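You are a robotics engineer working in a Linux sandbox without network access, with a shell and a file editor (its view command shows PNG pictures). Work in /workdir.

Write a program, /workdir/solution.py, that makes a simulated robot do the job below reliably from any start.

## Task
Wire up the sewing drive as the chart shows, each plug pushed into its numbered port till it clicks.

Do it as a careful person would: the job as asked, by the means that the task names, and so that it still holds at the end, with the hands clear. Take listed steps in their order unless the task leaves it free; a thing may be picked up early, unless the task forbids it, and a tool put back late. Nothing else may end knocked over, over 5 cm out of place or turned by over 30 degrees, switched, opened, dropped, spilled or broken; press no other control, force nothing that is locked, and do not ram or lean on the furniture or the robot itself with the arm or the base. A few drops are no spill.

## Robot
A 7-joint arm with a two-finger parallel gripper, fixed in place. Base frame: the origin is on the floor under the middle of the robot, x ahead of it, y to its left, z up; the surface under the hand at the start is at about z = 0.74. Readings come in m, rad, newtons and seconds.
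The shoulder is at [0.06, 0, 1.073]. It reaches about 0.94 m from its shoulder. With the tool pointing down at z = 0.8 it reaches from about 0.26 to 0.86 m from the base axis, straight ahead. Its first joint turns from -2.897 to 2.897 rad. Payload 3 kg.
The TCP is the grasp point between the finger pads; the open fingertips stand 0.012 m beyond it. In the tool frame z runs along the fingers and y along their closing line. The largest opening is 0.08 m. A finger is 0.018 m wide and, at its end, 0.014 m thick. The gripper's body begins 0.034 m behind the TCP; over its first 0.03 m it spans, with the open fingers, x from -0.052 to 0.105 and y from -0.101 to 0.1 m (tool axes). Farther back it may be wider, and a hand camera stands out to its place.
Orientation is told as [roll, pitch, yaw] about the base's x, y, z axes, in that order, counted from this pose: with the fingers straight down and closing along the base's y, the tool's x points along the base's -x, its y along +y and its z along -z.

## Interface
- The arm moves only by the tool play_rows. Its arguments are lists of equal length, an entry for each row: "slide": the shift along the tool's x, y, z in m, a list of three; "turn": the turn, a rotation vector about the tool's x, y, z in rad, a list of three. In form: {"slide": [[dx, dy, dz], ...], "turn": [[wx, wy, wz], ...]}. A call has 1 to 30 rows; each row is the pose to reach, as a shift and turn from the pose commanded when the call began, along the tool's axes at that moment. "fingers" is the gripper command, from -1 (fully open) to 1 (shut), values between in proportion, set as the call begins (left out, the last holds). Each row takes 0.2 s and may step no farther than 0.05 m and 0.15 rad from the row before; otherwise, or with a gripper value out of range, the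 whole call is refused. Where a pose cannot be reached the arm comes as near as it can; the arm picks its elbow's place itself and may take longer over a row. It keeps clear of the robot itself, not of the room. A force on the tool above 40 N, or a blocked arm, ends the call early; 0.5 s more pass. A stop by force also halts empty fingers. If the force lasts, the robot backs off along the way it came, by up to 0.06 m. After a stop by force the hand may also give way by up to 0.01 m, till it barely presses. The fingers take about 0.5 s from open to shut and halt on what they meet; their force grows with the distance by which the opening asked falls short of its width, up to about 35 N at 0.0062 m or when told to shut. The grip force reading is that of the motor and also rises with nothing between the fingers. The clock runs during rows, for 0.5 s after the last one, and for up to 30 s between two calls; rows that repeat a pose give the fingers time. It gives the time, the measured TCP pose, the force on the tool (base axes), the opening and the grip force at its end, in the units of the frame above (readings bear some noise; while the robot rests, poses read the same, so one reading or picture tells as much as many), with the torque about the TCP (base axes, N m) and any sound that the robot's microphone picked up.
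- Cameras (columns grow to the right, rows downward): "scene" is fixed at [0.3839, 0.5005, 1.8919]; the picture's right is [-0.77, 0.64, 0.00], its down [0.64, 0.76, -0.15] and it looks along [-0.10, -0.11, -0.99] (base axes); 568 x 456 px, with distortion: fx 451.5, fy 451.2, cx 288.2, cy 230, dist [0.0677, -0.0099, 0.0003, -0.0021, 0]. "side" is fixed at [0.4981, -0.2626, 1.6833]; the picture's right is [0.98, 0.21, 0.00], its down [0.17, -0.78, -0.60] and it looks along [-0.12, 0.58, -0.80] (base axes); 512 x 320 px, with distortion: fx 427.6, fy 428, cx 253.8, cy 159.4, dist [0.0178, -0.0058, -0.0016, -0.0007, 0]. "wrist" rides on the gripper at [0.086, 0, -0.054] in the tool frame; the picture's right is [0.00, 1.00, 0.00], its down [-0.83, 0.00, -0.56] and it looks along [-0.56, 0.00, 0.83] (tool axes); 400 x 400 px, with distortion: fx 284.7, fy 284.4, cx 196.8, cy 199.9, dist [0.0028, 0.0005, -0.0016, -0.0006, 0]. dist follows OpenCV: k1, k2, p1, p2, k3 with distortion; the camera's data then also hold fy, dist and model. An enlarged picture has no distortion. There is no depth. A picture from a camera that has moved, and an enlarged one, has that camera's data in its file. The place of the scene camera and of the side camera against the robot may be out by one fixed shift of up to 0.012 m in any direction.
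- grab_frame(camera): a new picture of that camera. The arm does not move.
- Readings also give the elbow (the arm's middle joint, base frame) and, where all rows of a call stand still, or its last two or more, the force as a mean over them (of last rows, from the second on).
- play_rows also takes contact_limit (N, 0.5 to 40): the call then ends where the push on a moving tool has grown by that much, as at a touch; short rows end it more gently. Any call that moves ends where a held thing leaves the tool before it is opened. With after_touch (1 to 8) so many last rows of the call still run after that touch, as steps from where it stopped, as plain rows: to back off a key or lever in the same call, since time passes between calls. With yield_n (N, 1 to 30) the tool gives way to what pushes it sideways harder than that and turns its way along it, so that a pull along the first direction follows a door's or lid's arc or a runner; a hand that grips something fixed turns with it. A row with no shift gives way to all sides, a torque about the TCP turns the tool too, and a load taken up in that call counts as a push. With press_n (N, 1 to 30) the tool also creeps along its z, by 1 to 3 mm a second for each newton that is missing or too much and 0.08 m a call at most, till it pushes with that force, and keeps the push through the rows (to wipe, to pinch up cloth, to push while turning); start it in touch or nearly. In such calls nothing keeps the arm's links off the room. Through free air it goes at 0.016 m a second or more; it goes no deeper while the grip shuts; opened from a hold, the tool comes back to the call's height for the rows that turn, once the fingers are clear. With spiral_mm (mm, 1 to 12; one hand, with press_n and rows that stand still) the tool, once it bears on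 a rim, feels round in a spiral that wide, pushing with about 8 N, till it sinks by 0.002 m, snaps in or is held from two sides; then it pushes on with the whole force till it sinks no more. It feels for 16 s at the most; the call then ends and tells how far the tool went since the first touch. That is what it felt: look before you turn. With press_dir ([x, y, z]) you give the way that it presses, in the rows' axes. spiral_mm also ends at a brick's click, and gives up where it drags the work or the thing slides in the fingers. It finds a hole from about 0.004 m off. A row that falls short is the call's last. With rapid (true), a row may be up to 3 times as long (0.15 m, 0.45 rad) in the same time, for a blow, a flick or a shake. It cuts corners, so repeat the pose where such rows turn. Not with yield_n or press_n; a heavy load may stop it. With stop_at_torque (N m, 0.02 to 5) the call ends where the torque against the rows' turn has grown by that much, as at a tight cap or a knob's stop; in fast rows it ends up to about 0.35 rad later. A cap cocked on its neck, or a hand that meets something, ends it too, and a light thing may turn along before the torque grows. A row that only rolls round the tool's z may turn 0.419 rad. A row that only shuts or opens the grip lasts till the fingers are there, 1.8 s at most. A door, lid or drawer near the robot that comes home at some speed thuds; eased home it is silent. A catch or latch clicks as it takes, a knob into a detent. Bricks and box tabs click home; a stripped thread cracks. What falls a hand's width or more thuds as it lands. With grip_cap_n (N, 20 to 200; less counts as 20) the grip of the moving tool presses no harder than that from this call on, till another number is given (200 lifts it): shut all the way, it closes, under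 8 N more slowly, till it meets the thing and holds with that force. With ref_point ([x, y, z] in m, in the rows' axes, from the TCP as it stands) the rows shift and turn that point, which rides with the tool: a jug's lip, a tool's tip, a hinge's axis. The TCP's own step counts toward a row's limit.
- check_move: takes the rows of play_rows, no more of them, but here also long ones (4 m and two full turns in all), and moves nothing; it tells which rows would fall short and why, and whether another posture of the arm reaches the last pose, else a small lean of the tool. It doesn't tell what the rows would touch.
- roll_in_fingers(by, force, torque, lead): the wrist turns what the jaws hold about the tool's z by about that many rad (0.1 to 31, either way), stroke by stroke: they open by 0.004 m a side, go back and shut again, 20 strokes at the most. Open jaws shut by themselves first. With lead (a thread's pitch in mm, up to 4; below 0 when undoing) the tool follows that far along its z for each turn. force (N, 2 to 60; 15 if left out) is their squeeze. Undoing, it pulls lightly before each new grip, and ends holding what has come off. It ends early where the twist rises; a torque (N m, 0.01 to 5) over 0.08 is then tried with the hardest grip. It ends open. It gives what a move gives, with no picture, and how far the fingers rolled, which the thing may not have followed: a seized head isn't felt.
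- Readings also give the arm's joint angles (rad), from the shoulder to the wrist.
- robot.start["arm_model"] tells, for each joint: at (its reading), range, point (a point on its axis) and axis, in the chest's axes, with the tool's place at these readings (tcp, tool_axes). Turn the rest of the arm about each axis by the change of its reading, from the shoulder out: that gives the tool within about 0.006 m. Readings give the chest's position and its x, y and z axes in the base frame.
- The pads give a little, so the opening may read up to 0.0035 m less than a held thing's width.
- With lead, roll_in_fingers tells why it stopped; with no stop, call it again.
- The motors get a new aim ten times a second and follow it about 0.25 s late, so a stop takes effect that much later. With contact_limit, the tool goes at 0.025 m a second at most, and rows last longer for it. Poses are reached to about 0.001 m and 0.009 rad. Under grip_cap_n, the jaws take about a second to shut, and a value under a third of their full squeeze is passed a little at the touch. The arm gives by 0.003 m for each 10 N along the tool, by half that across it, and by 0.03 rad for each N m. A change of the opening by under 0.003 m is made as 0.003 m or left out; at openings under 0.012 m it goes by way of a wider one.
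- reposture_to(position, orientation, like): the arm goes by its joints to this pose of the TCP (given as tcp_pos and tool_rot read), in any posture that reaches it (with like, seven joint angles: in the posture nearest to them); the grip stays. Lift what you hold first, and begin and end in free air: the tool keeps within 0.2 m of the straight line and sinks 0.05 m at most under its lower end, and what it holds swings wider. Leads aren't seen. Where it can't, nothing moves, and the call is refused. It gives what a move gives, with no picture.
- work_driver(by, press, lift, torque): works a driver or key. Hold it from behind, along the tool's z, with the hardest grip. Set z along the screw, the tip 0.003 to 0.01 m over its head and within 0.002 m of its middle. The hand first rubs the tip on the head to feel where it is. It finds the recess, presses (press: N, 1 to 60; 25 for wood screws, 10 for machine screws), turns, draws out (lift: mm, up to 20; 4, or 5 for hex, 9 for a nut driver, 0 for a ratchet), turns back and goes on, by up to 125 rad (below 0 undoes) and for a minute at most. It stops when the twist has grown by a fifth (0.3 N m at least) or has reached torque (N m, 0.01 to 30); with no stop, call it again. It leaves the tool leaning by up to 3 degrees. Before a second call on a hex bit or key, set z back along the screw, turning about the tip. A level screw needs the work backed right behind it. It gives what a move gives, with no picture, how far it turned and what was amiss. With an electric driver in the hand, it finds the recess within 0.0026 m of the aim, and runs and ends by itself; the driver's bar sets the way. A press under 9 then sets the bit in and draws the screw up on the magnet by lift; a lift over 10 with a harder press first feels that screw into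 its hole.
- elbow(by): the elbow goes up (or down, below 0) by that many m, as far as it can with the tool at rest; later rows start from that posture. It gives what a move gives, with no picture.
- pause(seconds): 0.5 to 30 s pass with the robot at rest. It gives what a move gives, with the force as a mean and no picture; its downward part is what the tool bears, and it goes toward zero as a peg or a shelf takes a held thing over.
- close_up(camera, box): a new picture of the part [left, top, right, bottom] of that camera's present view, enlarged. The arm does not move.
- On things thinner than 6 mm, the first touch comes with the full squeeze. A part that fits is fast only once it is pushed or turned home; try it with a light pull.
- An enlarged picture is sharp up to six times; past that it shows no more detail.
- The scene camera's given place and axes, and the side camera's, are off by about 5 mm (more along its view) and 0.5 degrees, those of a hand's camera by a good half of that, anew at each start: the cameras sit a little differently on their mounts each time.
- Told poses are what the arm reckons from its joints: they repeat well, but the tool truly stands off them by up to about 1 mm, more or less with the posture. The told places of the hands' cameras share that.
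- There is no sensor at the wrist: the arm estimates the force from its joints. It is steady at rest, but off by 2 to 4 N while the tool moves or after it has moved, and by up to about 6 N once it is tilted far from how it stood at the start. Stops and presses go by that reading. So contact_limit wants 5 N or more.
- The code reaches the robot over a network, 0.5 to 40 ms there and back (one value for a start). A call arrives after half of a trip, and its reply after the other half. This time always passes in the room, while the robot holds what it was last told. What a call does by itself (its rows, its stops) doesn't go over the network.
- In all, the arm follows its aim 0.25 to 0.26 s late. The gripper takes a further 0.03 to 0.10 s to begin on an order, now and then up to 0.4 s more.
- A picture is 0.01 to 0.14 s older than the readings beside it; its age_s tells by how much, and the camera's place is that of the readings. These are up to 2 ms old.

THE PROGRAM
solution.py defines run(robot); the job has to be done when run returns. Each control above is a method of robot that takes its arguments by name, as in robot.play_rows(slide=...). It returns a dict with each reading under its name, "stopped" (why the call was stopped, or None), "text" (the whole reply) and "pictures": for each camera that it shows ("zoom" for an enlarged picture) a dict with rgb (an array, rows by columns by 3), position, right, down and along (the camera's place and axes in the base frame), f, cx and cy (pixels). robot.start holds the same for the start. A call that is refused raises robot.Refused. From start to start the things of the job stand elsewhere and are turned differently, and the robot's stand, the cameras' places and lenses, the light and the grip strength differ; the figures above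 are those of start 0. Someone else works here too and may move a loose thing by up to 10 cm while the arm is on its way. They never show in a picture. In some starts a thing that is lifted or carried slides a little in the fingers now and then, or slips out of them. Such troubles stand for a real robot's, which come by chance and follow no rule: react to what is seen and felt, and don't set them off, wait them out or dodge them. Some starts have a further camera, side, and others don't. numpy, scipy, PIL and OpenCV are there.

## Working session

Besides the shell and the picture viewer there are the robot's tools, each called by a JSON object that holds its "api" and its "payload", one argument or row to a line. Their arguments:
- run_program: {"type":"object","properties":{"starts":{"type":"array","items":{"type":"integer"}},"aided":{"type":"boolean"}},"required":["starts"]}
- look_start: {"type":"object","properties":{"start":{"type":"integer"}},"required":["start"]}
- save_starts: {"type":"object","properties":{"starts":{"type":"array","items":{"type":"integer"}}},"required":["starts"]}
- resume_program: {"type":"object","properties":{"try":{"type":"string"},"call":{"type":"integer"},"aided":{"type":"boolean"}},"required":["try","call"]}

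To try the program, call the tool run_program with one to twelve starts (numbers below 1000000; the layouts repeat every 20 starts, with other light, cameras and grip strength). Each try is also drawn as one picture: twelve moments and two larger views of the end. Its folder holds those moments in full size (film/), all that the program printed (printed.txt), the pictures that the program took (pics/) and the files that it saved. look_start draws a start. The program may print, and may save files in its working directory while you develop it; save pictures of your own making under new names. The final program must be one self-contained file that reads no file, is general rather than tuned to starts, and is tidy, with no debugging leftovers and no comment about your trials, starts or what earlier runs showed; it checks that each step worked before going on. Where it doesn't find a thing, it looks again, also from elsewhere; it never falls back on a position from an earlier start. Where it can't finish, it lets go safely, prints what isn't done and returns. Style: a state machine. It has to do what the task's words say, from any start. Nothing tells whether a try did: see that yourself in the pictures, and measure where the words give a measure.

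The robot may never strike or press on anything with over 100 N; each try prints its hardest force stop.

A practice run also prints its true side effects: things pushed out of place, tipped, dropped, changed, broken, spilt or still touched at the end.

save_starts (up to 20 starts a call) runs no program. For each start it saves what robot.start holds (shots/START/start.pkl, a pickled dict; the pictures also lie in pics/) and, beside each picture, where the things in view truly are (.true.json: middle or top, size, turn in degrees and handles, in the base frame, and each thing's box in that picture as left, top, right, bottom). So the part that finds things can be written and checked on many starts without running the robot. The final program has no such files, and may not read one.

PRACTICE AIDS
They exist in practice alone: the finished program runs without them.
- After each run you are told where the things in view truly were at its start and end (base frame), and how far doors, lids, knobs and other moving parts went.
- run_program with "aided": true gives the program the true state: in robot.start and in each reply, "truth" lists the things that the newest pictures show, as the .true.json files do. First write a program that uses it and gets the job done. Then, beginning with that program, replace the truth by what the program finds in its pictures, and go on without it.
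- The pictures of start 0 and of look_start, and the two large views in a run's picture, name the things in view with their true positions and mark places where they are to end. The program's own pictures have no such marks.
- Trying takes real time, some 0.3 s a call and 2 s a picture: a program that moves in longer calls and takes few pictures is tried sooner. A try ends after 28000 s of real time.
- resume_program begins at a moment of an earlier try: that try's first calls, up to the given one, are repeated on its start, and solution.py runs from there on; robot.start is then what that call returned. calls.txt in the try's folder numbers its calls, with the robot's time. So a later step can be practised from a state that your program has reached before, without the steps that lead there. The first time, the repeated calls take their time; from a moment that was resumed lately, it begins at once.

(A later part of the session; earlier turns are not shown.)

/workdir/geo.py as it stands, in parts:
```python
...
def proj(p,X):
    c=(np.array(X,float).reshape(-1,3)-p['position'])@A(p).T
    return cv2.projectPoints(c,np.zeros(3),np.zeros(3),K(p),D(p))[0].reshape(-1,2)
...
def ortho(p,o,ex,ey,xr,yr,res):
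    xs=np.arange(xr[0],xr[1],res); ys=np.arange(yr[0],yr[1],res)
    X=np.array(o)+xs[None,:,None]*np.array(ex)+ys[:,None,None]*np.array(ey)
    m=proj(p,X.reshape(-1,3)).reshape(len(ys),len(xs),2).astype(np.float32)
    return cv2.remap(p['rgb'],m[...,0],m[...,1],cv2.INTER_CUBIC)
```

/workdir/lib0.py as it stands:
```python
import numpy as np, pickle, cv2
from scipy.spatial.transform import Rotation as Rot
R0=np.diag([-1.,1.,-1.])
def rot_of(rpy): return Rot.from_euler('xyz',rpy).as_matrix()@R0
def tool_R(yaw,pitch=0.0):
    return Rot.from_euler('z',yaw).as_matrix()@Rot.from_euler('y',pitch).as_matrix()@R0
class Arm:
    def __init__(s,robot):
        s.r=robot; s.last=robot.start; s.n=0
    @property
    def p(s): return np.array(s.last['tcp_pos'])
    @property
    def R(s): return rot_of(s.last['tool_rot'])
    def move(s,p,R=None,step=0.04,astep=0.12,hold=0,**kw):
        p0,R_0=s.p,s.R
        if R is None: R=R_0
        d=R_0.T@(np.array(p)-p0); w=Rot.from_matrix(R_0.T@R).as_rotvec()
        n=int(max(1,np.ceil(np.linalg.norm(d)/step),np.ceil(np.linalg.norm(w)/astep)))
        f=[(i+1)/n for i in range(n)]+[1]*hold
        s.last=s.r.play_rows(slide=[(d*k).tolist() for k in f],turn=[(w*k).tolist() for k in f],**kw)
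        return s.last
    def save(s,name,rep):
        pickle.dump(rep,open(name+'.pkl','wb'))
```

{"api": "run_program", "payload": {
  "starts": [11],
  "aided": true
}}

```text
start 11: the program ran to its end; ended at 12 s after 9 calls; force stops 0; side effects: none; picture: runs/005_start11/film.png
truly, at the start (base frame, m): red lead middle [0.216, 0.501, 0.744]; red plug middle [0.266, 0.466, 0.748], turned -44.0 degrees; yellow lead middle [0.19, 0.484, 0.744]; yellow plug middle [0.299, 0.432, 0.748], turned -47.0 degrees; green lead middle [0.16, 0.483, 0.743]; green plug middle [0.336, 0.414, 0.748], turned -50.0 degrees; white lead middle [0.136, 0.478, 0.743]; white plug middle [0.379, 0.375, 0.748], turned -50.0 degrees; blue lead middle [0.498, 0.231, 0.744]; blue plug middle [0.47, 0.297, 0.748], turned -44.0 degrees; orange lead middle [0.502, 0.175, 0.743]; orange plug middle [0.444, 0.323, 0.748], turned -39.0 degrees; purple lead middle [0.499, 0.138, 0.743]; purple plug middle [0.409, 0.356, 0.748], turned -48.0 degrees; wiring chart middle [0.585, 0.611, 0.873], turned -45.0 degrees
truly, at the end (base frame, m): red lead middle [0.216, 0.501, 0.744]; red plug middle [0.266, 0.466, 0.748], turned -44.0 degrees; yellow lead middle [0.19, 0.484, 0.744]; yellow plug middle [0.299, 0.432, 0.748], turned -47.0 degrees; green lead middle [0.16, 0.483, 0.743]; green plug middle [0.336, 0.414, 0.748], turned -50.0 degrees; white lead middle [0.136, 0.478, 0.743]; white plug middle [0.379, 0.375, 0.748], turned -50.0 degrees; blue lead middle [0.498, 0.231, 0.744]; blue plug middle [0.47, 0.297, 0.748], turned -44.0 degrees; orange lead middle [0.502, 0.175, 0.743]; orange plug middle [0.444, 0.323, 0.748], turned -39.0 degrees; purple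 lead middle [0.499, 0.138, 0.743]; purple plug middle [0.409, 0.356, 0.748], turned -48.0 degrees
[128, 8, 368, 158]
[128, 8, 368, 158]
[128, 8, 368, 158]
[128, 8, 368, 158]
```

```bash
cd /workdir; python3 -c "
from geo import *
from lib0 import rot_of
import glob
L=pickle.load(open(sorted(glob.glob('runs/*_start11/log.pkl'))[-1],'rb'))
ims=[]
for i,(r,g) in enumerate(L):
    R=rot_of(r['tool_rot']); print(r['width'])
    ex=R[:,0] if i in (0,) else R[:,1] if i<3 else g['pictures']['zoom']['right']
    im=ortho(g['pictures']['zoom'],r['tcp_pos'],ex,R[:,2],(-.13,.13),(-.13,.03),.0003).copy()
    for k in range(-13,14):
        x=int((k*.01+.13)/.0003); cv2.line(im,(x,520),(x,540),(255,0,0) if k else (0,255,0)); 
        if k<=3: cv2.line(im,(0,x),(15,x),(255,0,0) if k else (0,255,0))
    cv2.drawMarker(im,(433,433),(0,255,0))
    ims.append(im)
cv2.imwrite('v/a.png',np.vstack([np.hstack(ims[:2]),np.hstack(ims[2:])])[:,:,::-1])
"
```

```text
0.016
0.016
0.08
0.016
```

View /workdir/v/a.png

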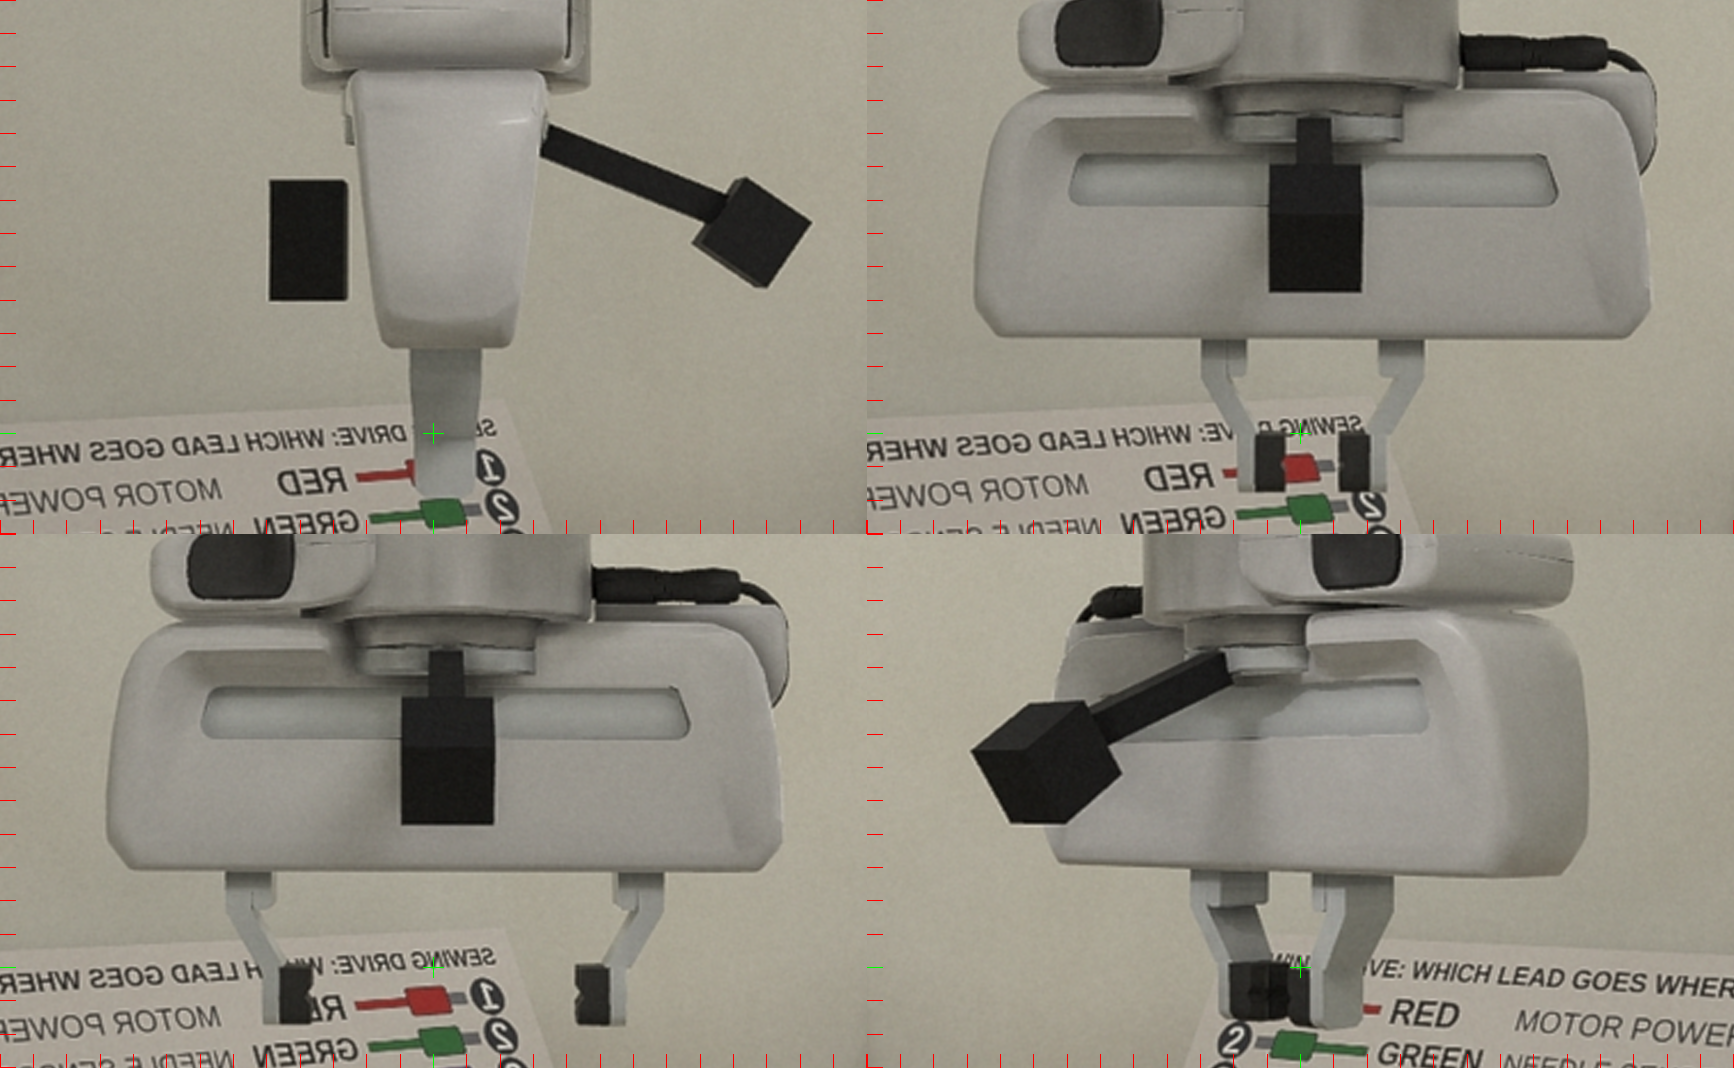

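```bash
cd /workdir; cat > t_lay.py <<'EOF'
from geo import *
import json,glob
np.set_printoptions(suppress=True,linewidth=200)
N='red yellow green white purple orange blue'.split()
rows=[]
for i in range(20):
    T={}
    for f in glob.glob(f'shots/{i}/pics/*.true.json'):
        for t in json.load(open(f))['things']: T[t['name']]=t
    yaw=np.radians(0 if i==10 else 45); u=np.array([np.cos(yaw),np.sin(yaw)]); v=np.array([u[1],-u[0]])
    a=np.array(T['blue lead']['corners'])[:,:2]; z=np.array(T['blue lead']['corners'])[:,2]
    src={}
    for n in N:
        c=np.array(T[n+' lead']['corners']); c=c[np.argmax(c[:,2])]; src[n]=c[:2]
    if i==0: ref=src['blue']-np.array([.4467,.4467]); ref=np.array([ref@v,ref@u]); print({n:np.round([(src[n]-.4467)@v*1e3,(src[n]-.4467)@u*1e3]).tolist() for n in N})
    o=src['blue']-ref[0]*v-ref[1]*u
    P=np.array([[(np.array(T[n+' plug']['centre'][:2])-o)@v,(np.array(T[n+' plug']['centre'][:2])-o)@u] for n in N])*1e3
    print(i,o.round(3),' '.join(f'{n[0]}({p[0]:4.0f},{p[1]:4.0f})' for n,p in zip(N,P)),'mingap',np.diff(P[:,0]).min().round(), 'red src',np.round([(src['red']-o)@v*1e3,(src['red']-o)@u*1e3]))
EOF
python3 t_lay.py
```

```text
{'red': [-225.0, -12.0], 'yellow': [-275.0, -13.0], 'green': [-355.0, -12.0], 'white': [-430.0, -12.0], 'purple': [415.0, -13.0], 'orange': [325.0, -12.0], 'blue': [225.0, -12.0]}
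0 [0.447 0.447] r(-169, -88) y(-113, -55) g( -69, -71) w(  -7, -90) p(  56, -58) o(  94, -63) b( 130, -77) mingap 36.0 red src [-225.  -12.]
1 [0.553 0.482] r(-172, -91) y(-124, -48) g( -52, -99) w(   6,-103) p(  40, -96) o(  78, -98) b( 124, -89) mingap 34.0 red src [-225.  -12.]
2 [0.482 0.411] r(-147,-106) y(-113, -90) g( -69, -78) w(   8, -81) p(  52, -60) o( 114, -57) b( 174, -97) mingap 34.0 red src [-225.  -12.]
3 [0.553 0.482] r(-151,-120) y( -87, -78) g( -34, -59) w(  12,-122) p(  47, -54) o( 101,-111) b( 139, -99) mingap 35.0 red src [-225.  -12.]
4 [0.517 0.447] r(-150, -65) y(-114, -84) g( -59, -77) w(  12, -71) p(  47, -93) o(  83, -60) b( 171, -56) mingap 35.0 red src [-225.  -12.]
5 [0.553 0.482] r(-124, -75) y( -83, -71) g( -34, -73) w(   5,-116) p(  66, -58) o( 115, -54) b( 141,-123) mingap 25.0 red src [-225.  -12.]
6 [0.588 0.376] r(-126,-104) y( -83, -58) g( -36, -51) w(  -7,-120) p(   5, -48) o(  76, -52) b( 125,-111) mingap 12.0 red src [-225.  -12.]
7 [0.553 0.482] r(-148,-113) y( -92, -80) g( -45, -89) w(  13, -89) p(  54,-122) o( 116, -52) b( 158, -97) mingap 41.0 red src [-226.  -13.]
8 [0.553 0.411] r(-133, -63) y( -95, -63) g( -60,-120) w( -14, -79) p(  24,-114) o( 117, -95) b( 171, -90) mingap 35.0 red src [-225.  -12.]
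9 [0.553 0.482] r(-156, -92) y(-109,-123) g( -71,-120) w(   3, -63) p(  42, -76) o(  78, -82) b( 139, -73) mingap 35.0 red src [-226.  -13.]
10 [0.681 0.05 ] r(-151, -46) y( -78, -48) g( -59,-122) w( -27, -58) p(  68, -65) o( 107,-110) b( 161,-122) mingap 19.0 red src [-225.  -12.]
11 [0.447 0.447] r(-141,-114) y( -94,-115) g( -55,-101) w(   3, -99) p(  37, -91) o(  86, -89) b( 122, -89) mingap 35.0 red src [-225.  -12.]
12 [0.482 0.411] r(-163, -71) y(-115, -98) g( -34, -55) w(   1, -69) p(  46,-113) o(  84, -89) b( 153, -75) mingap 35.0 red src [-225.  -12.]
13 [0.553 0.411] r(-137,-111) y( -93, -70) g( -50, -88) w(  -1, -92) p(  40,-101) o(  88, -52) b( 139,-100) mingap 41.0 red src [-225.  -12.]
14 [0.588 0.376] r(-135, -75) y( -98,-106) g( -42,-117) w(   1, -83) p(  71,-106) o( 107, -93) b( 144, -84) mingap 36.0 red src [-225.  -12.]
15 [0.447 0.447] r(-165, -64) y(-108, -64) g( -58, -62) w(  -4,-101) p(  34,-108) o( 115,-101) b( 164, -45) mingap 38.0 red src [-225.  -12.]
16 [0.553 0.482] r(-144, -70) y(-100, -45) g( -40,-123) w(   2, -99) p(  39, -85) o(  78, -87) b( 149,-102) mingap 37.0 red src [-225.  -12.]
17 [0.553 0.411] r(-146,-102) y( -82, -94) g( -37,-104) w(   9, -60) p(  47, -93) o(  91,-105) b( 127, -63) mingap 35.0 red src [-225.  -12.]
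18 [0.518 0.447] r(-138, -79) y( -93, -70) g( -54, -65) w( -15, -88) p(  43, -50) o(  93,-113) b( 131, -91) mingap 37.0 red src [-226.  -13.]
19 [0.447 0.447] r(-134,-118) y( -98, -50) g( -47, -96) w(   3, -59) p(  42, -63) o(  93, -48) b( 134, -47) mingap 36.0 red src [-225.  -12.]
```

{"api": "save_starts", "payload": {
  "starts": [20,21,22,23,24,25,26,27,28,29,30,31,32,33,34,35,36,37,38,39]
}}

```text
shots/20: start.pkl, pics/000_scene.true.json, pics/000_wrist.true.json, pics/000_side.true.json
shots/21: start.pkl, pics/000_scene.true.json, pics/000_wrist.true.json, pics/000_side.true.json
shots/22: start.pkl, pics/000_scene.true.json, pics/000_wrist.true.json, pics/000_side.true.json
shots/23: start.pkl, pics/000_scene.true.json, pics/000_wrist.true.json, pics/000_side.true.json
shots/24: start.pkl, pics/000_scene.true.json, pics/000_wrist.true.json, pics/000_side.true.json
shots/25: start.pkl, pics/000_scene.true.json, pics/000_wrist.true.json, pics/000_side.true.json
shots/26: start.pkl, pics/000_scene.true.json, pics/000_wrist.true.json, pics/000_side.true.json
shots/27: start.pkl, pics/000_scene.true.json, pics/000_wrist.true.json, pics/000_side.true.json
shots/28: start.pkl, pics/000_scene.true.json, pics/000_wrist.true.json, pics/000_side.true.json
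shots/29: start.pkl, pics/000_scene.true.json, pics/000_wrist.true.json, pics/000_side.true.json
shots/30: start.pkl, pics/000_scene.true.json, pics/000_wrist.true.json, pics/000_side.true.json
shots/31: start.pkl, pics/000_scene.true.json, pics/000_wrist.true.json, pics/000_side.true.json
shots/32: start.pkl, pics/000_scene.true.json, pics/000_wrist.true.json, pics/000_side.true.json
shots/33: start.pkl, pics/000_scene.true.json, pics/000_wrist.true.json, pics/000_side.true.json
shots/34: start.pkl, pics/000_scene.true.json, pics/000_wrist.true.json, pics/000_side.true.json
shots/35: start.pkl, pics/000_scene.true.json, pics/000_wrist.true.json, pics/000_side.true.json
shots/36: start.pkl, pics/000_scene.true.json, pics/000_wrist.true.json, pics/000_side.true.json
shots/37: start.pkl, pics/000_scene.true.json, pics/000_wrist.true.json, pics/000_side.true.json
shots/38: start.pkl, pics/000_scene.true.json, pics/000_wrist.true.json, pics/000_side.true.json
shots/39: start.pkl, pics/000_scene.true.json, pics/000_wrist.true.json, pics/000_side.true.json
```

```bash
cd /workdir; cat > t_col.py <<'EOF'
from geo import *
import json,glob
np.set_printoptions(suppress=True,linewidth=200,precision=2)
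N='red yellow green white purple orange blue'.split()
out={n:[] for n in N+['wood','raw']}; ims=[]
for i in range(40):
    p=pickle.load(open(f'shots/{i}/start.pkl','rb'))['pictures']['wrist']
    T={t['name']:t for t in json.load(open(f'shots/{i}/pics/000_wrist.true.json'))['things']}
    im=p['rgb'].astype(float)
    hsv=cv2.cvtColor(p['rgb'],cv2.COLOR_RGB2HSV); m=(hsv[...,0]>8)&(hsv[...,0]<22)&(hsv[...,1]>70)&(hsv[...,1]<160)
    wood=np.median(im[m],0); out['raw'].append(wood)
    ims.append(cv2.resize(p['rgb'],(200,200),interpolation=cv2.INTER_AREA))
    for n in N:
        t=T.get(n+' plug')
        if not t: continue
        x,y=proj(p,[np.array(t['centre'])+[0,0,.004]])[0].round().astype(int)
        if 8<x<392 and 8<y<270:
            w=im[y-7:y+8,x-7:x+8].reshape(-1,3)
            l=np.log(w+8)-np.log(wood+8); ch=l-l.mean(1,keepdims=True)
            sc=np.linalg.norm(ch,axis=1) if n!='white' else l.mean(1)
            out[n].append(np.median(l[sc>=np.percentile(sc,75)],0))
for n in N+['raw']:
    a=np.array(out[n]); print(n,len(a),np.median(a,0),a.std(0),a.min(0),a.max(0))
    if n!='raw':
        c=np.c_[a[:,0]-a[:,1],a[:,1]-a[:,2]]; print('    rg,gb',np.median(c,0),c.std(0))
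cv2.imwrite('v/a.png',np.vstack([np.hstack(ims[i:i+8]) for i in range(0,40,8)])[:,:,::-1])
EOF
python3 t_col.py
```

```text
red 23 [ 0.19 -0.74 -0.56] [0.13 0.14 0.16] [-0.26 -1.24 -1.15] [ 0.31 -0.63 -0.45]
    rg,gb [ 0.93 -0.18] [0.02 0.03]
yellow 23 [ 0.39  0.42 -0.57] [0.14 0.15 0.18] [-0.09 -0.12 -1.14] [ 0.51  0.54 -0.25]
    rg,gb [-0.03  1.01] [0.04 0.08]
green 23 [-0.73  0.06 -0.21] [0.05 0.06 0.06] [-0.84 -0.07 -0.35] [-0.67  0.14 -0.14]
    rg,gb [-0.79  0.28] [0.02 0.01]
white 26 [0.46 0.65 0.9 ] [0.06 0.06 0.06] [0.23 0.48 0.74] [0.51 0.7  0.96]
    rg,gb [-0.19 -0.26] [0.01 0.01]
purple 26 [-0.33 -0.51  0.44] [0.07 0.07 0.08] [-0.52 -0.72  0.22] [-0.27 -0.44  0.52]
    rg,gb [ 0.18 -0.94] [0.01 0.02]
orange 25 [ 0.38 -0.04 -0.64] [0.15 0.18 0.2 ] [-0.11 -0.64 -1.32] [ 0.46  0.06 -0.52]
    rg,gb [0.41 0.6 ] [0.03 0.07]
blue 28 [-0.88 -0.24  0.59] [0.05 0.06 0.07] [-1.05 -0.43  0.35] [-0.8  -0.2   0.63]
    rg,gb [-0.63 -0.82] [0.02 0.02]
raw 40 [140.5 111.   80.5] [23.74 18.26 12.59] [92. 68. 47.] [200. 155. 107.]
```

View /workdir/v/a.png

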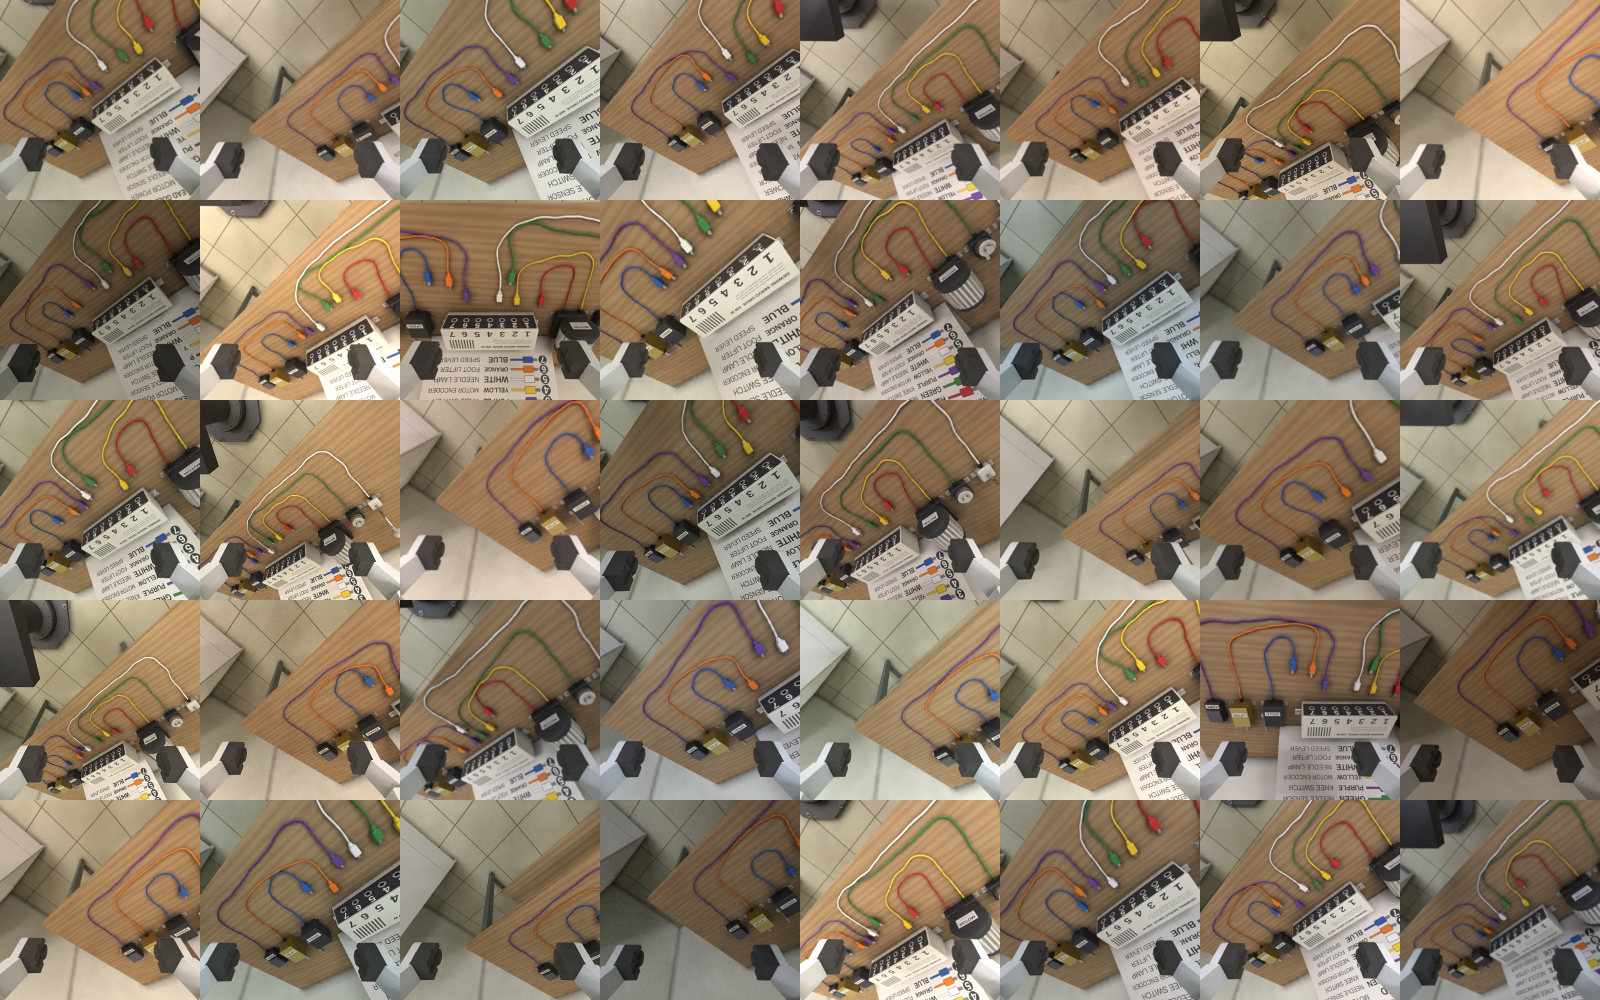

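```bash
mkdir -p /workdir/src; cd /workdir/src; cat > 10_head.py <<'EOF'
"""Wires up the sewing drive: reads the chart and pushes each plug into its port till it clicks.

Lengths are in m. Once the drive is found, all places are told in its frame: the origin is on the
table under the middle port, x runs along the ports from 1 to 7, y into the drive, z up. A heading
is a turn about z, counted from y; a lean tips the fingers, or a plug's pin, forward and up.
"""
import itertools
from dataclasses import dataclass

import cv2
import numpy as np
from scipy.optimize import least_squares, linear_sum_assignment
from scipy.spatial.transform import Rotation

X, Y, Z = np.eye(3)

# The drive.
PORTS = 7
PORT_PITCH = 0.035
PORT_HEIGHT = 0.040
RING_RADII = (0.0045, 0.0093)
LID_HEIGHT = 0.080
NOMINAL_TABLE = 0.74

# A plug, about the middle of its body, with the pin along its y.
BODY_HALF = np.array([0.008, 0.012, 0.008])
BODY_ROUNDING = 0.0015
PIN_LENGTH = 0.012
PIN_RADIUS = 0.004
SLEEVE_LENGTH = 0.011
SLEEVE_RADII = (0.005, 0.003)

# Log ratios of red to green and of green to blue, against those of the table.
COLOURS = {
    "red": (0.93, -0.18), "orange": (0.41, 0.60), "yellow": (-0.03, 1.01), "green": (-0.79, 0.28),
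    "blue": (-0.63, -0.82), "purple": (0.18, -0.94), "white": (-0.19, -0.26),
}

# The hand.
FULL_OPENING = 0.080
FINGER_THICKNESS = 0.014
FINGER_WIDTH = 0.018
FINGER_REACH = 0.012
CAMERA_IN_TOOL = np.array([0.086, 0.0, -0.054])


def turned(heading, lean=0.0):
    return Rotation.from_euler("xz", [lean, heading]).as_matrix()


def tool_axes(heading, lean):
    """The tool with its fingers down and its camera behind them."""
    return turned(heading, lean) @ np.column_stack([-Y, -X, -Z])


def wrapped(angle):
    return (angle + np.pi) % (2 * np.pi) - np.pi


def port_place(number):
    return np.array([(number - (PORTS + 1) / 2) * PORT_PITCH, 0.0, PORT_HEIGHT])


@dataclass
class Pose:
    at: np.ndarray
    axes: np.ndarray

    def __matmul__(self, other):
        return Pose(self.place(other.at), self.axes @ other.axes)

    def place(self, points):
        return self.at + np.asarray(points) @ self.axes.T

    def inverse(self):
        return Pose(-self.axes.T @ self.at, self.axes.T)

    def shifted(self, by):
        return Pose(self.at + by, self.axes)

    @property
    def heading(self):
        return np.arctan2(-self.axes[0, 1], self.axes[1, 1])


SAME = Pose(np.zeros(3), np.eye(3))


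class Trouble(Exception):
    """A step did not work."""


EOF
cat > 20_view.py <<'EOF'
# ---------------------------------------------------------------- pictures

class View:
    """A picture with its camera, whose pose is told in some frame."""

    def __init__(self, picture, frame=SAME, mount=SAME):
        self.picture = picture
        self.rgb = picture["rgb"]
        axes = np.column_stack([picture["right"], picture["down"], picture["along"]])
        self.camera = frame.inverse() @ Pose(np.asarray(picture["position"], float), axes) @ mount
        self.focal = np.array([picture["f"], picture.get("fy", picture["f"])])
        self.middle = np.array([picture["cx"], picture["cy"]])
        self.dist = picture.get("dist", np.zeros(5))

    def project(self, points):
        local = (np.asarray(points) - self.camera.at) @ self.camera.axes
        depth = np.maximum(local[..., 2], 1e-4)
        x, y = np.clip(local[..., 0] / depth, -1.5, 1.5), np.clip(local[..., 1] / depth, -1.5, 1.5)
        k1, k2, p1, p2, k3 = self.dist
        r2 = x * x + y * y
        radial = 1 + r2 * (k1 + r2 * (k2 + r2 * k3))
        bent = np.stack([x * radial + 2 * p1 * x * y + p2 * (r2 + 2 * x * x),
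                         y * radial + 2 * p2 * x * y + p1 * (r2 + 2 * y * y)], axis=-1)
        return bent * self.focal + self.middle

    def sample(self, image, points):
        """What an image of this view shows at a grid of points; zero outside of it."""
        pixels = self.project(points).astype(np.float32)
        return cv2.remap(np.asarray(image, np.float32), pixels, None, cv2.INTER_LINEAR)


def grid(origin, across, down, half_width, half_height, step):
    """Points on a plane, as rows and columns with the origin in the middle."""
    columns, rows = round(half_width / step), round(half_height / step)
    v, u = np.mgrid[-rows:rows + 1, -columns:columns + 1] * step
    return origin + u[..., None] * across + v[..., None] * down


def likeness(image, pattern, noise):
    """Normalised correlation with the pattern centred on each pixel; flat parts score low."""
    pattern = (pattern - pattern.mean()) / pattern.std() / pattern.size
    size = pattern.shape[::-1]
    spread = cv2.blur(image * image, size) - cv2.blur(image, size) ** 2
    return cv2.filter2D(image, -1, pattern) / np.sqrt(np.maximum(spread, 0) + noise ** 2)


def peak(scores):
    return np.unravel_index(np.argmax(scores), scores.shape)


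EOF
cat > 30_drive.py <<'EOF'
# ---------------------------------------------------------------- the drive

LID_MIDDLE = 0.044


def lid_pattern(step):
    """The lid from above, with a margin: port numbers, vent slots and lettering."""
    fine = 0.0005
    columns, rows = 2 * round(0.144 / step) + 1, 2 * round(0.054 / step) + 1
    lid = np.full((round(rows * step / fine), round(columns * step / fine)), 0.45, np.float32)

    def pixel(x, y):
        return round(lid.shape[1] / 2 + x / fine), round(lid.shape[0] / 2 - (y - LID_MIDDLE) / fine)

    cv2.rectangle(lid, pixel(-0.15, 0.088), pixel(0.15, 0.11), 0.75, -1)
    cv2.rectangle(lid, pixel(-0.133, 0.0), pixel(0.133, 0.088), 1.0, -1)
    for number in range(1, PORTS + 1):
        corner = pixel(port_place(number)[0] - 0.0085, 0.008)
        cv2.putText(lid, str(number), corner, cv2.FONT_HERSHEY_SIMPLEX, 1.7, 0.25, 7)
    for x in 0.050 + 0.0081 * np.arange(9):
        cv2.rectangle(lid, pixel(x - 0.0015, 0.040), pixel(x + 0.0015, 0.079), 0.25, -1)
    cv2.rectangle(lid, pixel(-0.119, 0.068), pixel(0.027, 0.075), 0.65, -1)
    cv2.rectangle(lid, pixel(-0.119, 0.039), pixel(-0.008, 0.057), 0.9, -1)
    return cv2.resize(lid, (columns, rows), interpolation=cv2.INTER_AREA)


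def find_lids(view, around, reach, headings):
    """Places that look like the drive's lid, as (score, the drive's frame), the best first."""
    step = 0.003
    middle = np.array([around[0], around[1], NOMINAL_TABLE + LID_HEIGHT])
    pattern = cv2.GaussianBlur(lid_pattern(step), (0, 0), 0.8)
    marks = (pattern - cv2.GaussianBlur(pattern, (0, 0), 3))[5:-5, 6:-6]
    grey = view.rgb.min(axis=2)
    found = []
    for heading in headings:
        axes = turned(heading)
        points = grid(middle, axes[:, 0], -axes[:, 1], reach, reach, step)
        top = cv2.GaussianBlur(view.sample(grey, points), (0, 0), 0.6)
        detail = top - cv2.GaussianBlur(top, (0, 0), 3)
        scores = (likeness(top, pattern, 8) + likeness(detail, marks, 3)) / 2
        best = peak(scores)
        origin = points[best] - LID_MIDDLE * axes[:, 1] - LID_HEIGHT * Z
        found.append((float(scores[best]), Pose(origin, axes)))
    return sorted(found, key=lambda lid: -lid[0])


def find_rings(view, slack):
    """Middles of the port rings, as points on the drive's supposed face."""
    step = 0.0005
    radius = np.linalg.norm(grid(np.zeros(3), X, Z, 0.013, 0.013, step), axis=-1)
    inner, outer = RING_RADII
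    ring = np.clip((outer - radius) / step + 0.5, 0, 1) * np.clip((radius - inner) / step + 0.5, 0, 1)
    margin = slack + 0.014
    points = grid(PORT_HEIGHT * Z, X, -Z, port_place(PORTS)[0] + margin, margin, step)
    scores = likeness(view.sample(view.rgb.mean(axis=2), points), ring.astype(np.float32), 3)
    in_view = cv2.erode(view.sample(np.ones(view.rgb.shape[:2]), points), np.ones((45, 45))) > 0.99
    peaks = (scores == cv2.dilate(scores, np.ones((21, 21)))) & (scores > 0.72) & in_view
    rings = []
    for row, column in np.argwhere(peaks[26:-26, 26:-26]) + 26:
        point = points[row, column].copy()
        for way, (a, b, c) in ((X, scores[row, column - 1:column + 2]), (-Z, scores[row - 1:row + 2, column])):
            point += way * step * (a - c) / (2 * min(a - 2 * b + c, -1e-9))
        rings.append(point)
    return sorted(rings, key=lambda point: point[0])


def whole_row(rings):
    """The seven evenly spaced rings among these, by port number; empty if there are none."""
    for first, last in itertools.combinations(rings, 2):
        if abs((last - first)[0] / ((PORTS - 1) * PORT_PITCH) - 1) < 0.15:
            expected = np.linspace(first, last, PORTS)
            misses = np.linalg.norm(expected[:, None] - np.array(rings), axis=-1)
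            if misses.min(axis=1).max() < 0.004:
                return {number + 1: rings[index] for number, index in enumerate(misses.argmin(axis=1))}
    return {}


def numbered(rings):
    """The rings that lie where a port is expected, by port number."""
    return {number: ring for number in range(1, PORTS + 1) for ring in rings
            if np.linalg.norm(ring - port_place(number)) < 0.008}


def fit_drive(sightings, frame):
    """The drive's frame and the hand camera's mounting error that best explain the rings seen.

    Each sighting is a picture, the ports' places and their pixels. Also gives the misfit in pixels.
    """
    def unpack(values):
        return (frame @ Pose(values[:3], turned(values[3])),
                Pose(values[4:7], Rotation.from_rotvec(values[7:]).as_matrix()))

    def misfit(values):
        misses = [(View(picture, *unpack(values)).project(places) - pixels).ravel() / 0.4
                  for picture, places, pixels in sightings]
        return np.concatenate(misses + [values[4:7] / 0.003, values[7:] / 0.005])

    fit = least_squares(misfit, np.zeros(10), x_scale=0.001, loss="soft_l1")
    return *unpack(fit.x), 0.4 * np.sqrt(np.mean(fit.fun[:-6] ** 2))


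EOF
cat > 40_plug.py <<'EOF'
# ---------------------------------------------------------------- plugs and leads

def table_colour(view):
    """The median colour of the table in front of the drive."""
    points = grid(-0.1 * Y, X, Y, 0.2, 0.08, 0.004)
    shown = view.sample(view.rgb, points)[view.sample(np.ones(view.rgb.shape[:2]), points) > 0.99]
    if len(shown) < 50:
        raise Trouble("the table is not in view")
    return np.median(shown, axis=0)


def log_colours(rgb, table):
    """Hue as two log ratios, and log brightness, all against the table's."""
    floor = 0.07 * table.mean()
    logs = np.log((np.asarray(rgb, np.float32) + floor) / (table + floor))
    return -np.diff(logs, axis=-1), logs.mean(axis=-1)


def colour_covers(rgb, table):
    """For each colour, how much of each pixel a plug or lead of that colour covers."""
    hue, light = log_colours(rgb, table)
    covers = {}
    for name, typical in COLOURS.items():
        typical = np.array(typical)
        share = hue @ typical / (typical @ typical)
        astray = np.linalg.norm(hue - share[..., None] * typical, axis=-1)
        if name == "white":
            cover = np.clip(share, 0, 1) * np.clip((light - 0.05) / 0.3, 0, 1) * np.clip(3 - astray / 0.06, 0, 1)
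            cover *= np.clip(4 - 2 * share, 0, 1)
        else:
            cover = np.clip((share - 0.25) / 0.5, 0, 1) * np.clip(3 - astray / 0.12, 0, 1)
        covers[name] = cover.astype(np.float32)
    return covers


def rounded_box(half, rounding=0.0):
    ways = np.array([way for way in itertools.product((0, 1), repeat=3) if any(way)], float)
    corner = half - rounding + rounding * ways / np.linalg.norm(ways, axis=1, keepdims=True)
    return np.concatenate([corner * signs for signs in itertools.product((-1, 1), repeat=3)])


def cone(*rims):
    angles = np.linspace(0, 2 * np.pi, 16, endpoint=False)
    return np.array([(radius * np.cos(a), y, radius * np.sin(a)) for y, radius in rims for a in angles])


BODY = rounded_box(BODY_HALF, BODY_ROUNDING)
SLEEVE_END = -BODY_HALF[1] - SLEEVE_LENGTH
SLEEVE = cone((-BODY_HALF[1], SLEEVE_RADII[0]), (SLEEVE_END, SLEEVE_RADII[1]))
LEAD_START = cone((SLEEVE_END + 0.001, 0.004), (SLEEVE_END - 0.015, 0.008))
PIN = cone((BODY_HALF[1], PIN_RADIUS), (BODY_HALF[1] + PIN_LENGTH, PIN_RADIUS))


def outside_by(view, shape, pixels):
    """How many pixels these lie outside of a convex shape's outline; below zero inside."""
    projected = view.project(shape)
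    hull = projected[cv2.convexHull(projected.astype(np.float32), returnPoints=False).ravel()]
    edges = np.roll(hull, -1, axis=0) - hull
    normals = edges[:, ::-1] * (1, -1) / (np.linalg.norm(edges, axis=1, keepdims=True) + 1e-12)
    return (pixels @ normals.T - (hull * normals).sum(axis=1)).max(axis=1)


def fit_outline(view, covers, colour, posed, scales, hidden=()):
    """Fits a plug's outline to its colour. posed(values) gives its pose; scales are the values' priors.

    Gives the pose and the share of the outline's band that disagrees with the picture.
    """
    cover = covers[colour]
    others = np.max([other for name, other in covers.items() if name not in (colour, "white")], axis=0)
    others = cv2.dilate(others, np.ones((3, 3)))

    def distance(values, pixels):
        pose = posed(values)
        return np.minimum(outside_by(view, pose.place(BODY), pixels), outside_by(view, pose.place(SLEEVE), pixels))

    values = np.zeros(len(scales))
    for band in (0.004, 0.002, 0.0015):
        pose = posed(values)
        per_metre = view.focal[0] / np.linalg.norm(pose.at - view.camera.at)
        width = max(band * per_metre, 2.5)
        corners = view.project(pose.place(np.concatenate([BODY, SLEEVE])))
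        low = np.maximum(corners.min(axis=0) - width, 0).astype(int)
        high = np.minimum(corners.max(axis=0) + width + 1, cover.shape[::-1]).astype(int)
        if np.any(high - low < 4):
            return pose, 1.0
        pixels = np.mgrid[low[0]:high[0], low[1]:high[1]].reshape(2, -1).T
        pixels = pixels[(np.abs(distance(values, pixels)) < width) & (others[pixels[:, 1], pixels[:, 0]] < 0.5)]
        for shape in (pose.place(LEAD_START), *hidden):
            pixels = pixels[outside_by(view, shape, pixels) > 0]
        if len(pixels) < 40:
            return pose, 1.0
        pixels = pixels[::1 + len(pixels) // 2500]
        seen = cover[pixels[:, 1], pixels[:, 0]]

        def misfit(trial):
            drawn = 0.5 - 0.5 * np.tanh(distance(trial, pixels) / (0.3 * width))
            return np.concatenate([drawn - seen, trial / scales])

        fit = least_squares(misfit, values, x_scale=scales, loss="soft_l1", f_scale=0.3, max_nfev=15)
        values = fit.x
    return posed(values), float(np.mean(np.abs(fit.fun[:len(pixels)]) > 0.5))


def plug_pattern(heading, step):
    """Weights for a plug from above: its body and sleeve count for it, the ground beside them against."""
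    local = grid(np.zeros(3), X, -Y, 0.03, 0.03, step) @ turned(heading)
    x, y = np.abs(local[..., 0]), local[..., 1]
    body = (x < 0.0075) & (np.abs(y) < 0.0115)
    sleeve = (x < 0.003) & (y < -0.012) & (y > -0.028)
    beside = (x < 0.015) & (y < 0.021) & (y > -0.024) & ((x > 0.0105) | (y > 0.014) | ((y < -0.016) & (x > 0.007)))
    return (0.8 * body / body.sum() + 0.2 * sleeve / sleeve.sum() - beside / beside.sum()).astype(np.float32)


def find_loose(view, covers, colour, around, half_width, half_height):
    """The plug of that colour that lies on the table within this window, or None."""
    step = 0.001
    points = grid(np.array([around[0], around[1], 0.012]), X, -Y, half_width, half_height, step)
    top = view.sample(covers[colour], points) * (points[..., 1] < -0.002)
    blobs = cv2.GaussianBlur(top, (0, 0), 5) - cv2.GaussianBlur(top, (0, 0), 15)
    padded = np.pad(top, 38)
    headings = np.radians(np.arange(-180, 180, 10))
    patterns = [plug_pattern(heading, step) for heading in headings]
    best_score, guess = 0.55, None
    for _ in range(4):
        row, column = peak(blobs)
        if blobs[row, column] < 0.2:
            break
        cv2.circle(blobs, (int(column), int(row)), 15, 0, -1)
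        window = padded[row:row + 77, column:column + 77]
        scores = np.array([cv2.matchTemplate(window, pattern, cv2.TM_CCORR) for pattern in patterns])
        turn, down, right = peak(scores)
        if scores.max() > best_score:
            best_score = scores.max()
            at = points[row, column] + step * ((right - 8) * X - (down - 8) * Y)
            guess = Pose(np.array([at[0], at[1], BODY_HALF[2]]), turned(headings[turn]))
    if guess is None:
        return None
    pose, misfit = fit_outline(view, covers, colour, lambda v: guess @ Pose(v[0] * X + v[1] * Y, turned(v[2])),
                               np.array([0.01, 0.01, 0.5]))
    return pose if misfit < 0.15 else None


EOF
cd ..; cat > build.sh <<'EOF'
#!/bin/bash
cd /workdir; cat src/[0-9]*.py > core.py
EOF
chmod +x build.sh; ./build.sh; cat > t2.py <<'EOF'
from core import *
import pickle,time
np.set_printoptions(suppress=True,linewidth=200,precision=2)
H=np.radians(np.arange(0,360,4))
for i in range(0,40):
    d=pickle.load(open(f'shots/{i}/start.pkl','rb')); t=time.time(); s=f'{i}'
    for c in ('scene','side'):
        if c not in d['pictures']: continue
        L=find_lids(View(d['pictures'][c]),(0,0),1.0,H); b=L[0]
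        sec=[l for l in L if np.linalg.norm(l[1].at-b[1].at)>.05][0]
        s+=f' {c} {b[0]:.2f} ({sec[0]:.2f}) {b[1].at[:2]*1e3} {np.degrees(b[1].heading):.0f}'
    print(s,round(time.time()-t,1))
EOF
python3 t2.py
```

```text
0 scene 0.79 (0.47) [444.8  447.65] -44 side 0.85 (0.45) [447.26 428.6 ] -44 12.3
1 scene 0.79 (0.43) [543.71 493.93] -44 side 0.82 (0.43) [554.28 496.24] -44 12.6
2 scene 0.81 (0.43) [481.79 395.26] -44 side 0.81 (0.37) [479.63 397.34] -44 12.3
3 scene 0.76 (0.48) [560.9 481.5] -44 side 0.81 (0.40) [554.43 487.75] -44 11.8
4 scene 0.81 (0.45) [504.19 448.69] -44 side 0.81 (0.40) [506.42 442.36] -44 11.7
5 scene 0.79 (0.43) [552.64 468.63] -44 side 0.82 (0.40) [550.41 474.95] -44 11.6
6 scene 0.74 (0.41) [575.55 371.43] -44 side 0.78 (0.42) [579.94 363.02] -44 11.7
7 scene 0.80 (0.42) [560.61 498.47] -44 side 0.82 (0.39) [560.83 485.74] -44 11.4
8 scene 0.74 (0.41) [555.39 432.61] -44 side 0.76 (0.39) [559.86 419.96] -44 11.9
9 scene 0.78 (0.42) [544.01 476.96] -44 side 0.84 (0.40) [554.65 475.03] -44 12.0
10 scene 0.75 (0.44) [695.88  41.74] -92 side 0.76 (0.40) [684.1   48.15] -92 11.5
11 scene 0.83 (0.45) [459.61 450.03] -44 side 0.60 (0.39) [438.92 419.97] -44 12.4
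12 scene 0.77 (0.43) [483.72 405.9 ] -44 side 0.77 (0.43) [487.96 405.97] -44 12.3
13 scene 0.78 (0.43) [551.37 419.81] -44 side 0.77 (0.43) [542.96 415.42] -44 12.0
14 scene 0.83 (0.40) [588.28 371.66] -44 side 0.83 (0.41) [588.35 367.41] -44 11.9
15 scene 0.80 (0.43) [449.19 439.24] -44 side 0.82 (0.39) [440.56 447.58] -44 12.5
16 scene 0.75 (0.43) [549.96 500.41] -44 side 0.81 (0.45) [541.93 474.81] -44 13.4
17 scene 0.80 (0.44) [551.74 398.6 ] -44 side 0.80 (0.38) [540.95 409.02] -44 11.9
18 scene 0.82 (0.45) [525.55 440.57] -44 side 0.83 (0.42) [519.15 442.58] -44 13.0
19 scene 0.79 (0.46) [451.28 441.4 ] -44 side 0.79 (0.39) [449.05 447.73] -44 13.5
20 scene 0.79 (0.41) [455.52 441.47] -44 side 0.77 (0.40) [453.51 435.07] -44 13.7
21 scene 0.80 (0.42) [533.37 478.9 ] -44 side 0.84 (0.41) [535.53 476.82] -44 14.8
22 scene 0.78 (0.43) [494.36 403.96] -44 side 0.83 (0.40) [485.66 416.54] -44 14.7
23 scene 0.81 (0.42) [558.97 470.86] -44 side 0.82 (0.39) [543.94 481.21] -44 13.6
24 scene 0.84 (0.45) [531.73 451.29] -44 side 0.82 (0.44) [517.21 431.94] -44 12.5
25 scene 0.80 (0.44) [546.46 457.91] -44 side 0.81 (0.39) [539.69 481.13] -44 12.4
26 scene 0.73 (0.40) [592.52 371.73] -44 side 0.79 (0.41) [588.28 371.66] -44 11.8
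27 scene 0.82 (0.44) [554.5  483.51] -44 side 0.84 (0.40) [541.7  487.53] -44 14.1
28 scene 0.82 (0.44) [551.37 419.81] -44 side 0.84 (0.43) [564.32 407.3 ] -44 13.8
29 scene 0.82 (0.42) [535.67 468.33] -44 side 0.81 (0.41) [565.37 468.85] -44 13.1
30 scene 0.78 (0.42) [690.3   53.94] -92 side 0.75 (0.39) [669.63  63.67] -92 13.1
31 scene 0.76 (0.45) [440.71 439.09] -44 side 0.81 (0.41) [444.95 439.17] -44 12.8
32 scene 0.83 (0.42) [466.68 409.84] -44 side 0.83 (0.39) [479.33 414.31] -44 12.6
33 scene 0.77 (0.44) [553.75 405.  ] -44 side 0.79 (0.43) [564.39 403.06] -44 12.2
34 scene 0.80 (0.41) [590.29 378.06] -44 side 0.85 (0.39) [579.8  371.51] -44 12.4
35 scene 0.80 (0.42) [451.06 454.13] -44 side 0.80 (0.43) [438.48 445.42] -44 12.3
36 scene 0.81 (0.43) [548.25 477.04] -44 side 0.85 (0.41) [547.95 494.01] -44 12.4
37 scene 0.81 (0.45) [557.77 417.8 ] -44 side 0.82 (0.40) [549.44 409.17] -44 11.6
38 scene 0.81 (0.39) [516.84 453.15] -44 side 0.78 (0.44) [527.56 446.97] -44 12.1
39 scene 0.80 (0.43) [448.97 451.97] -44 side 0.80 (0.42) [449.05 447.73] -44 12.0
```

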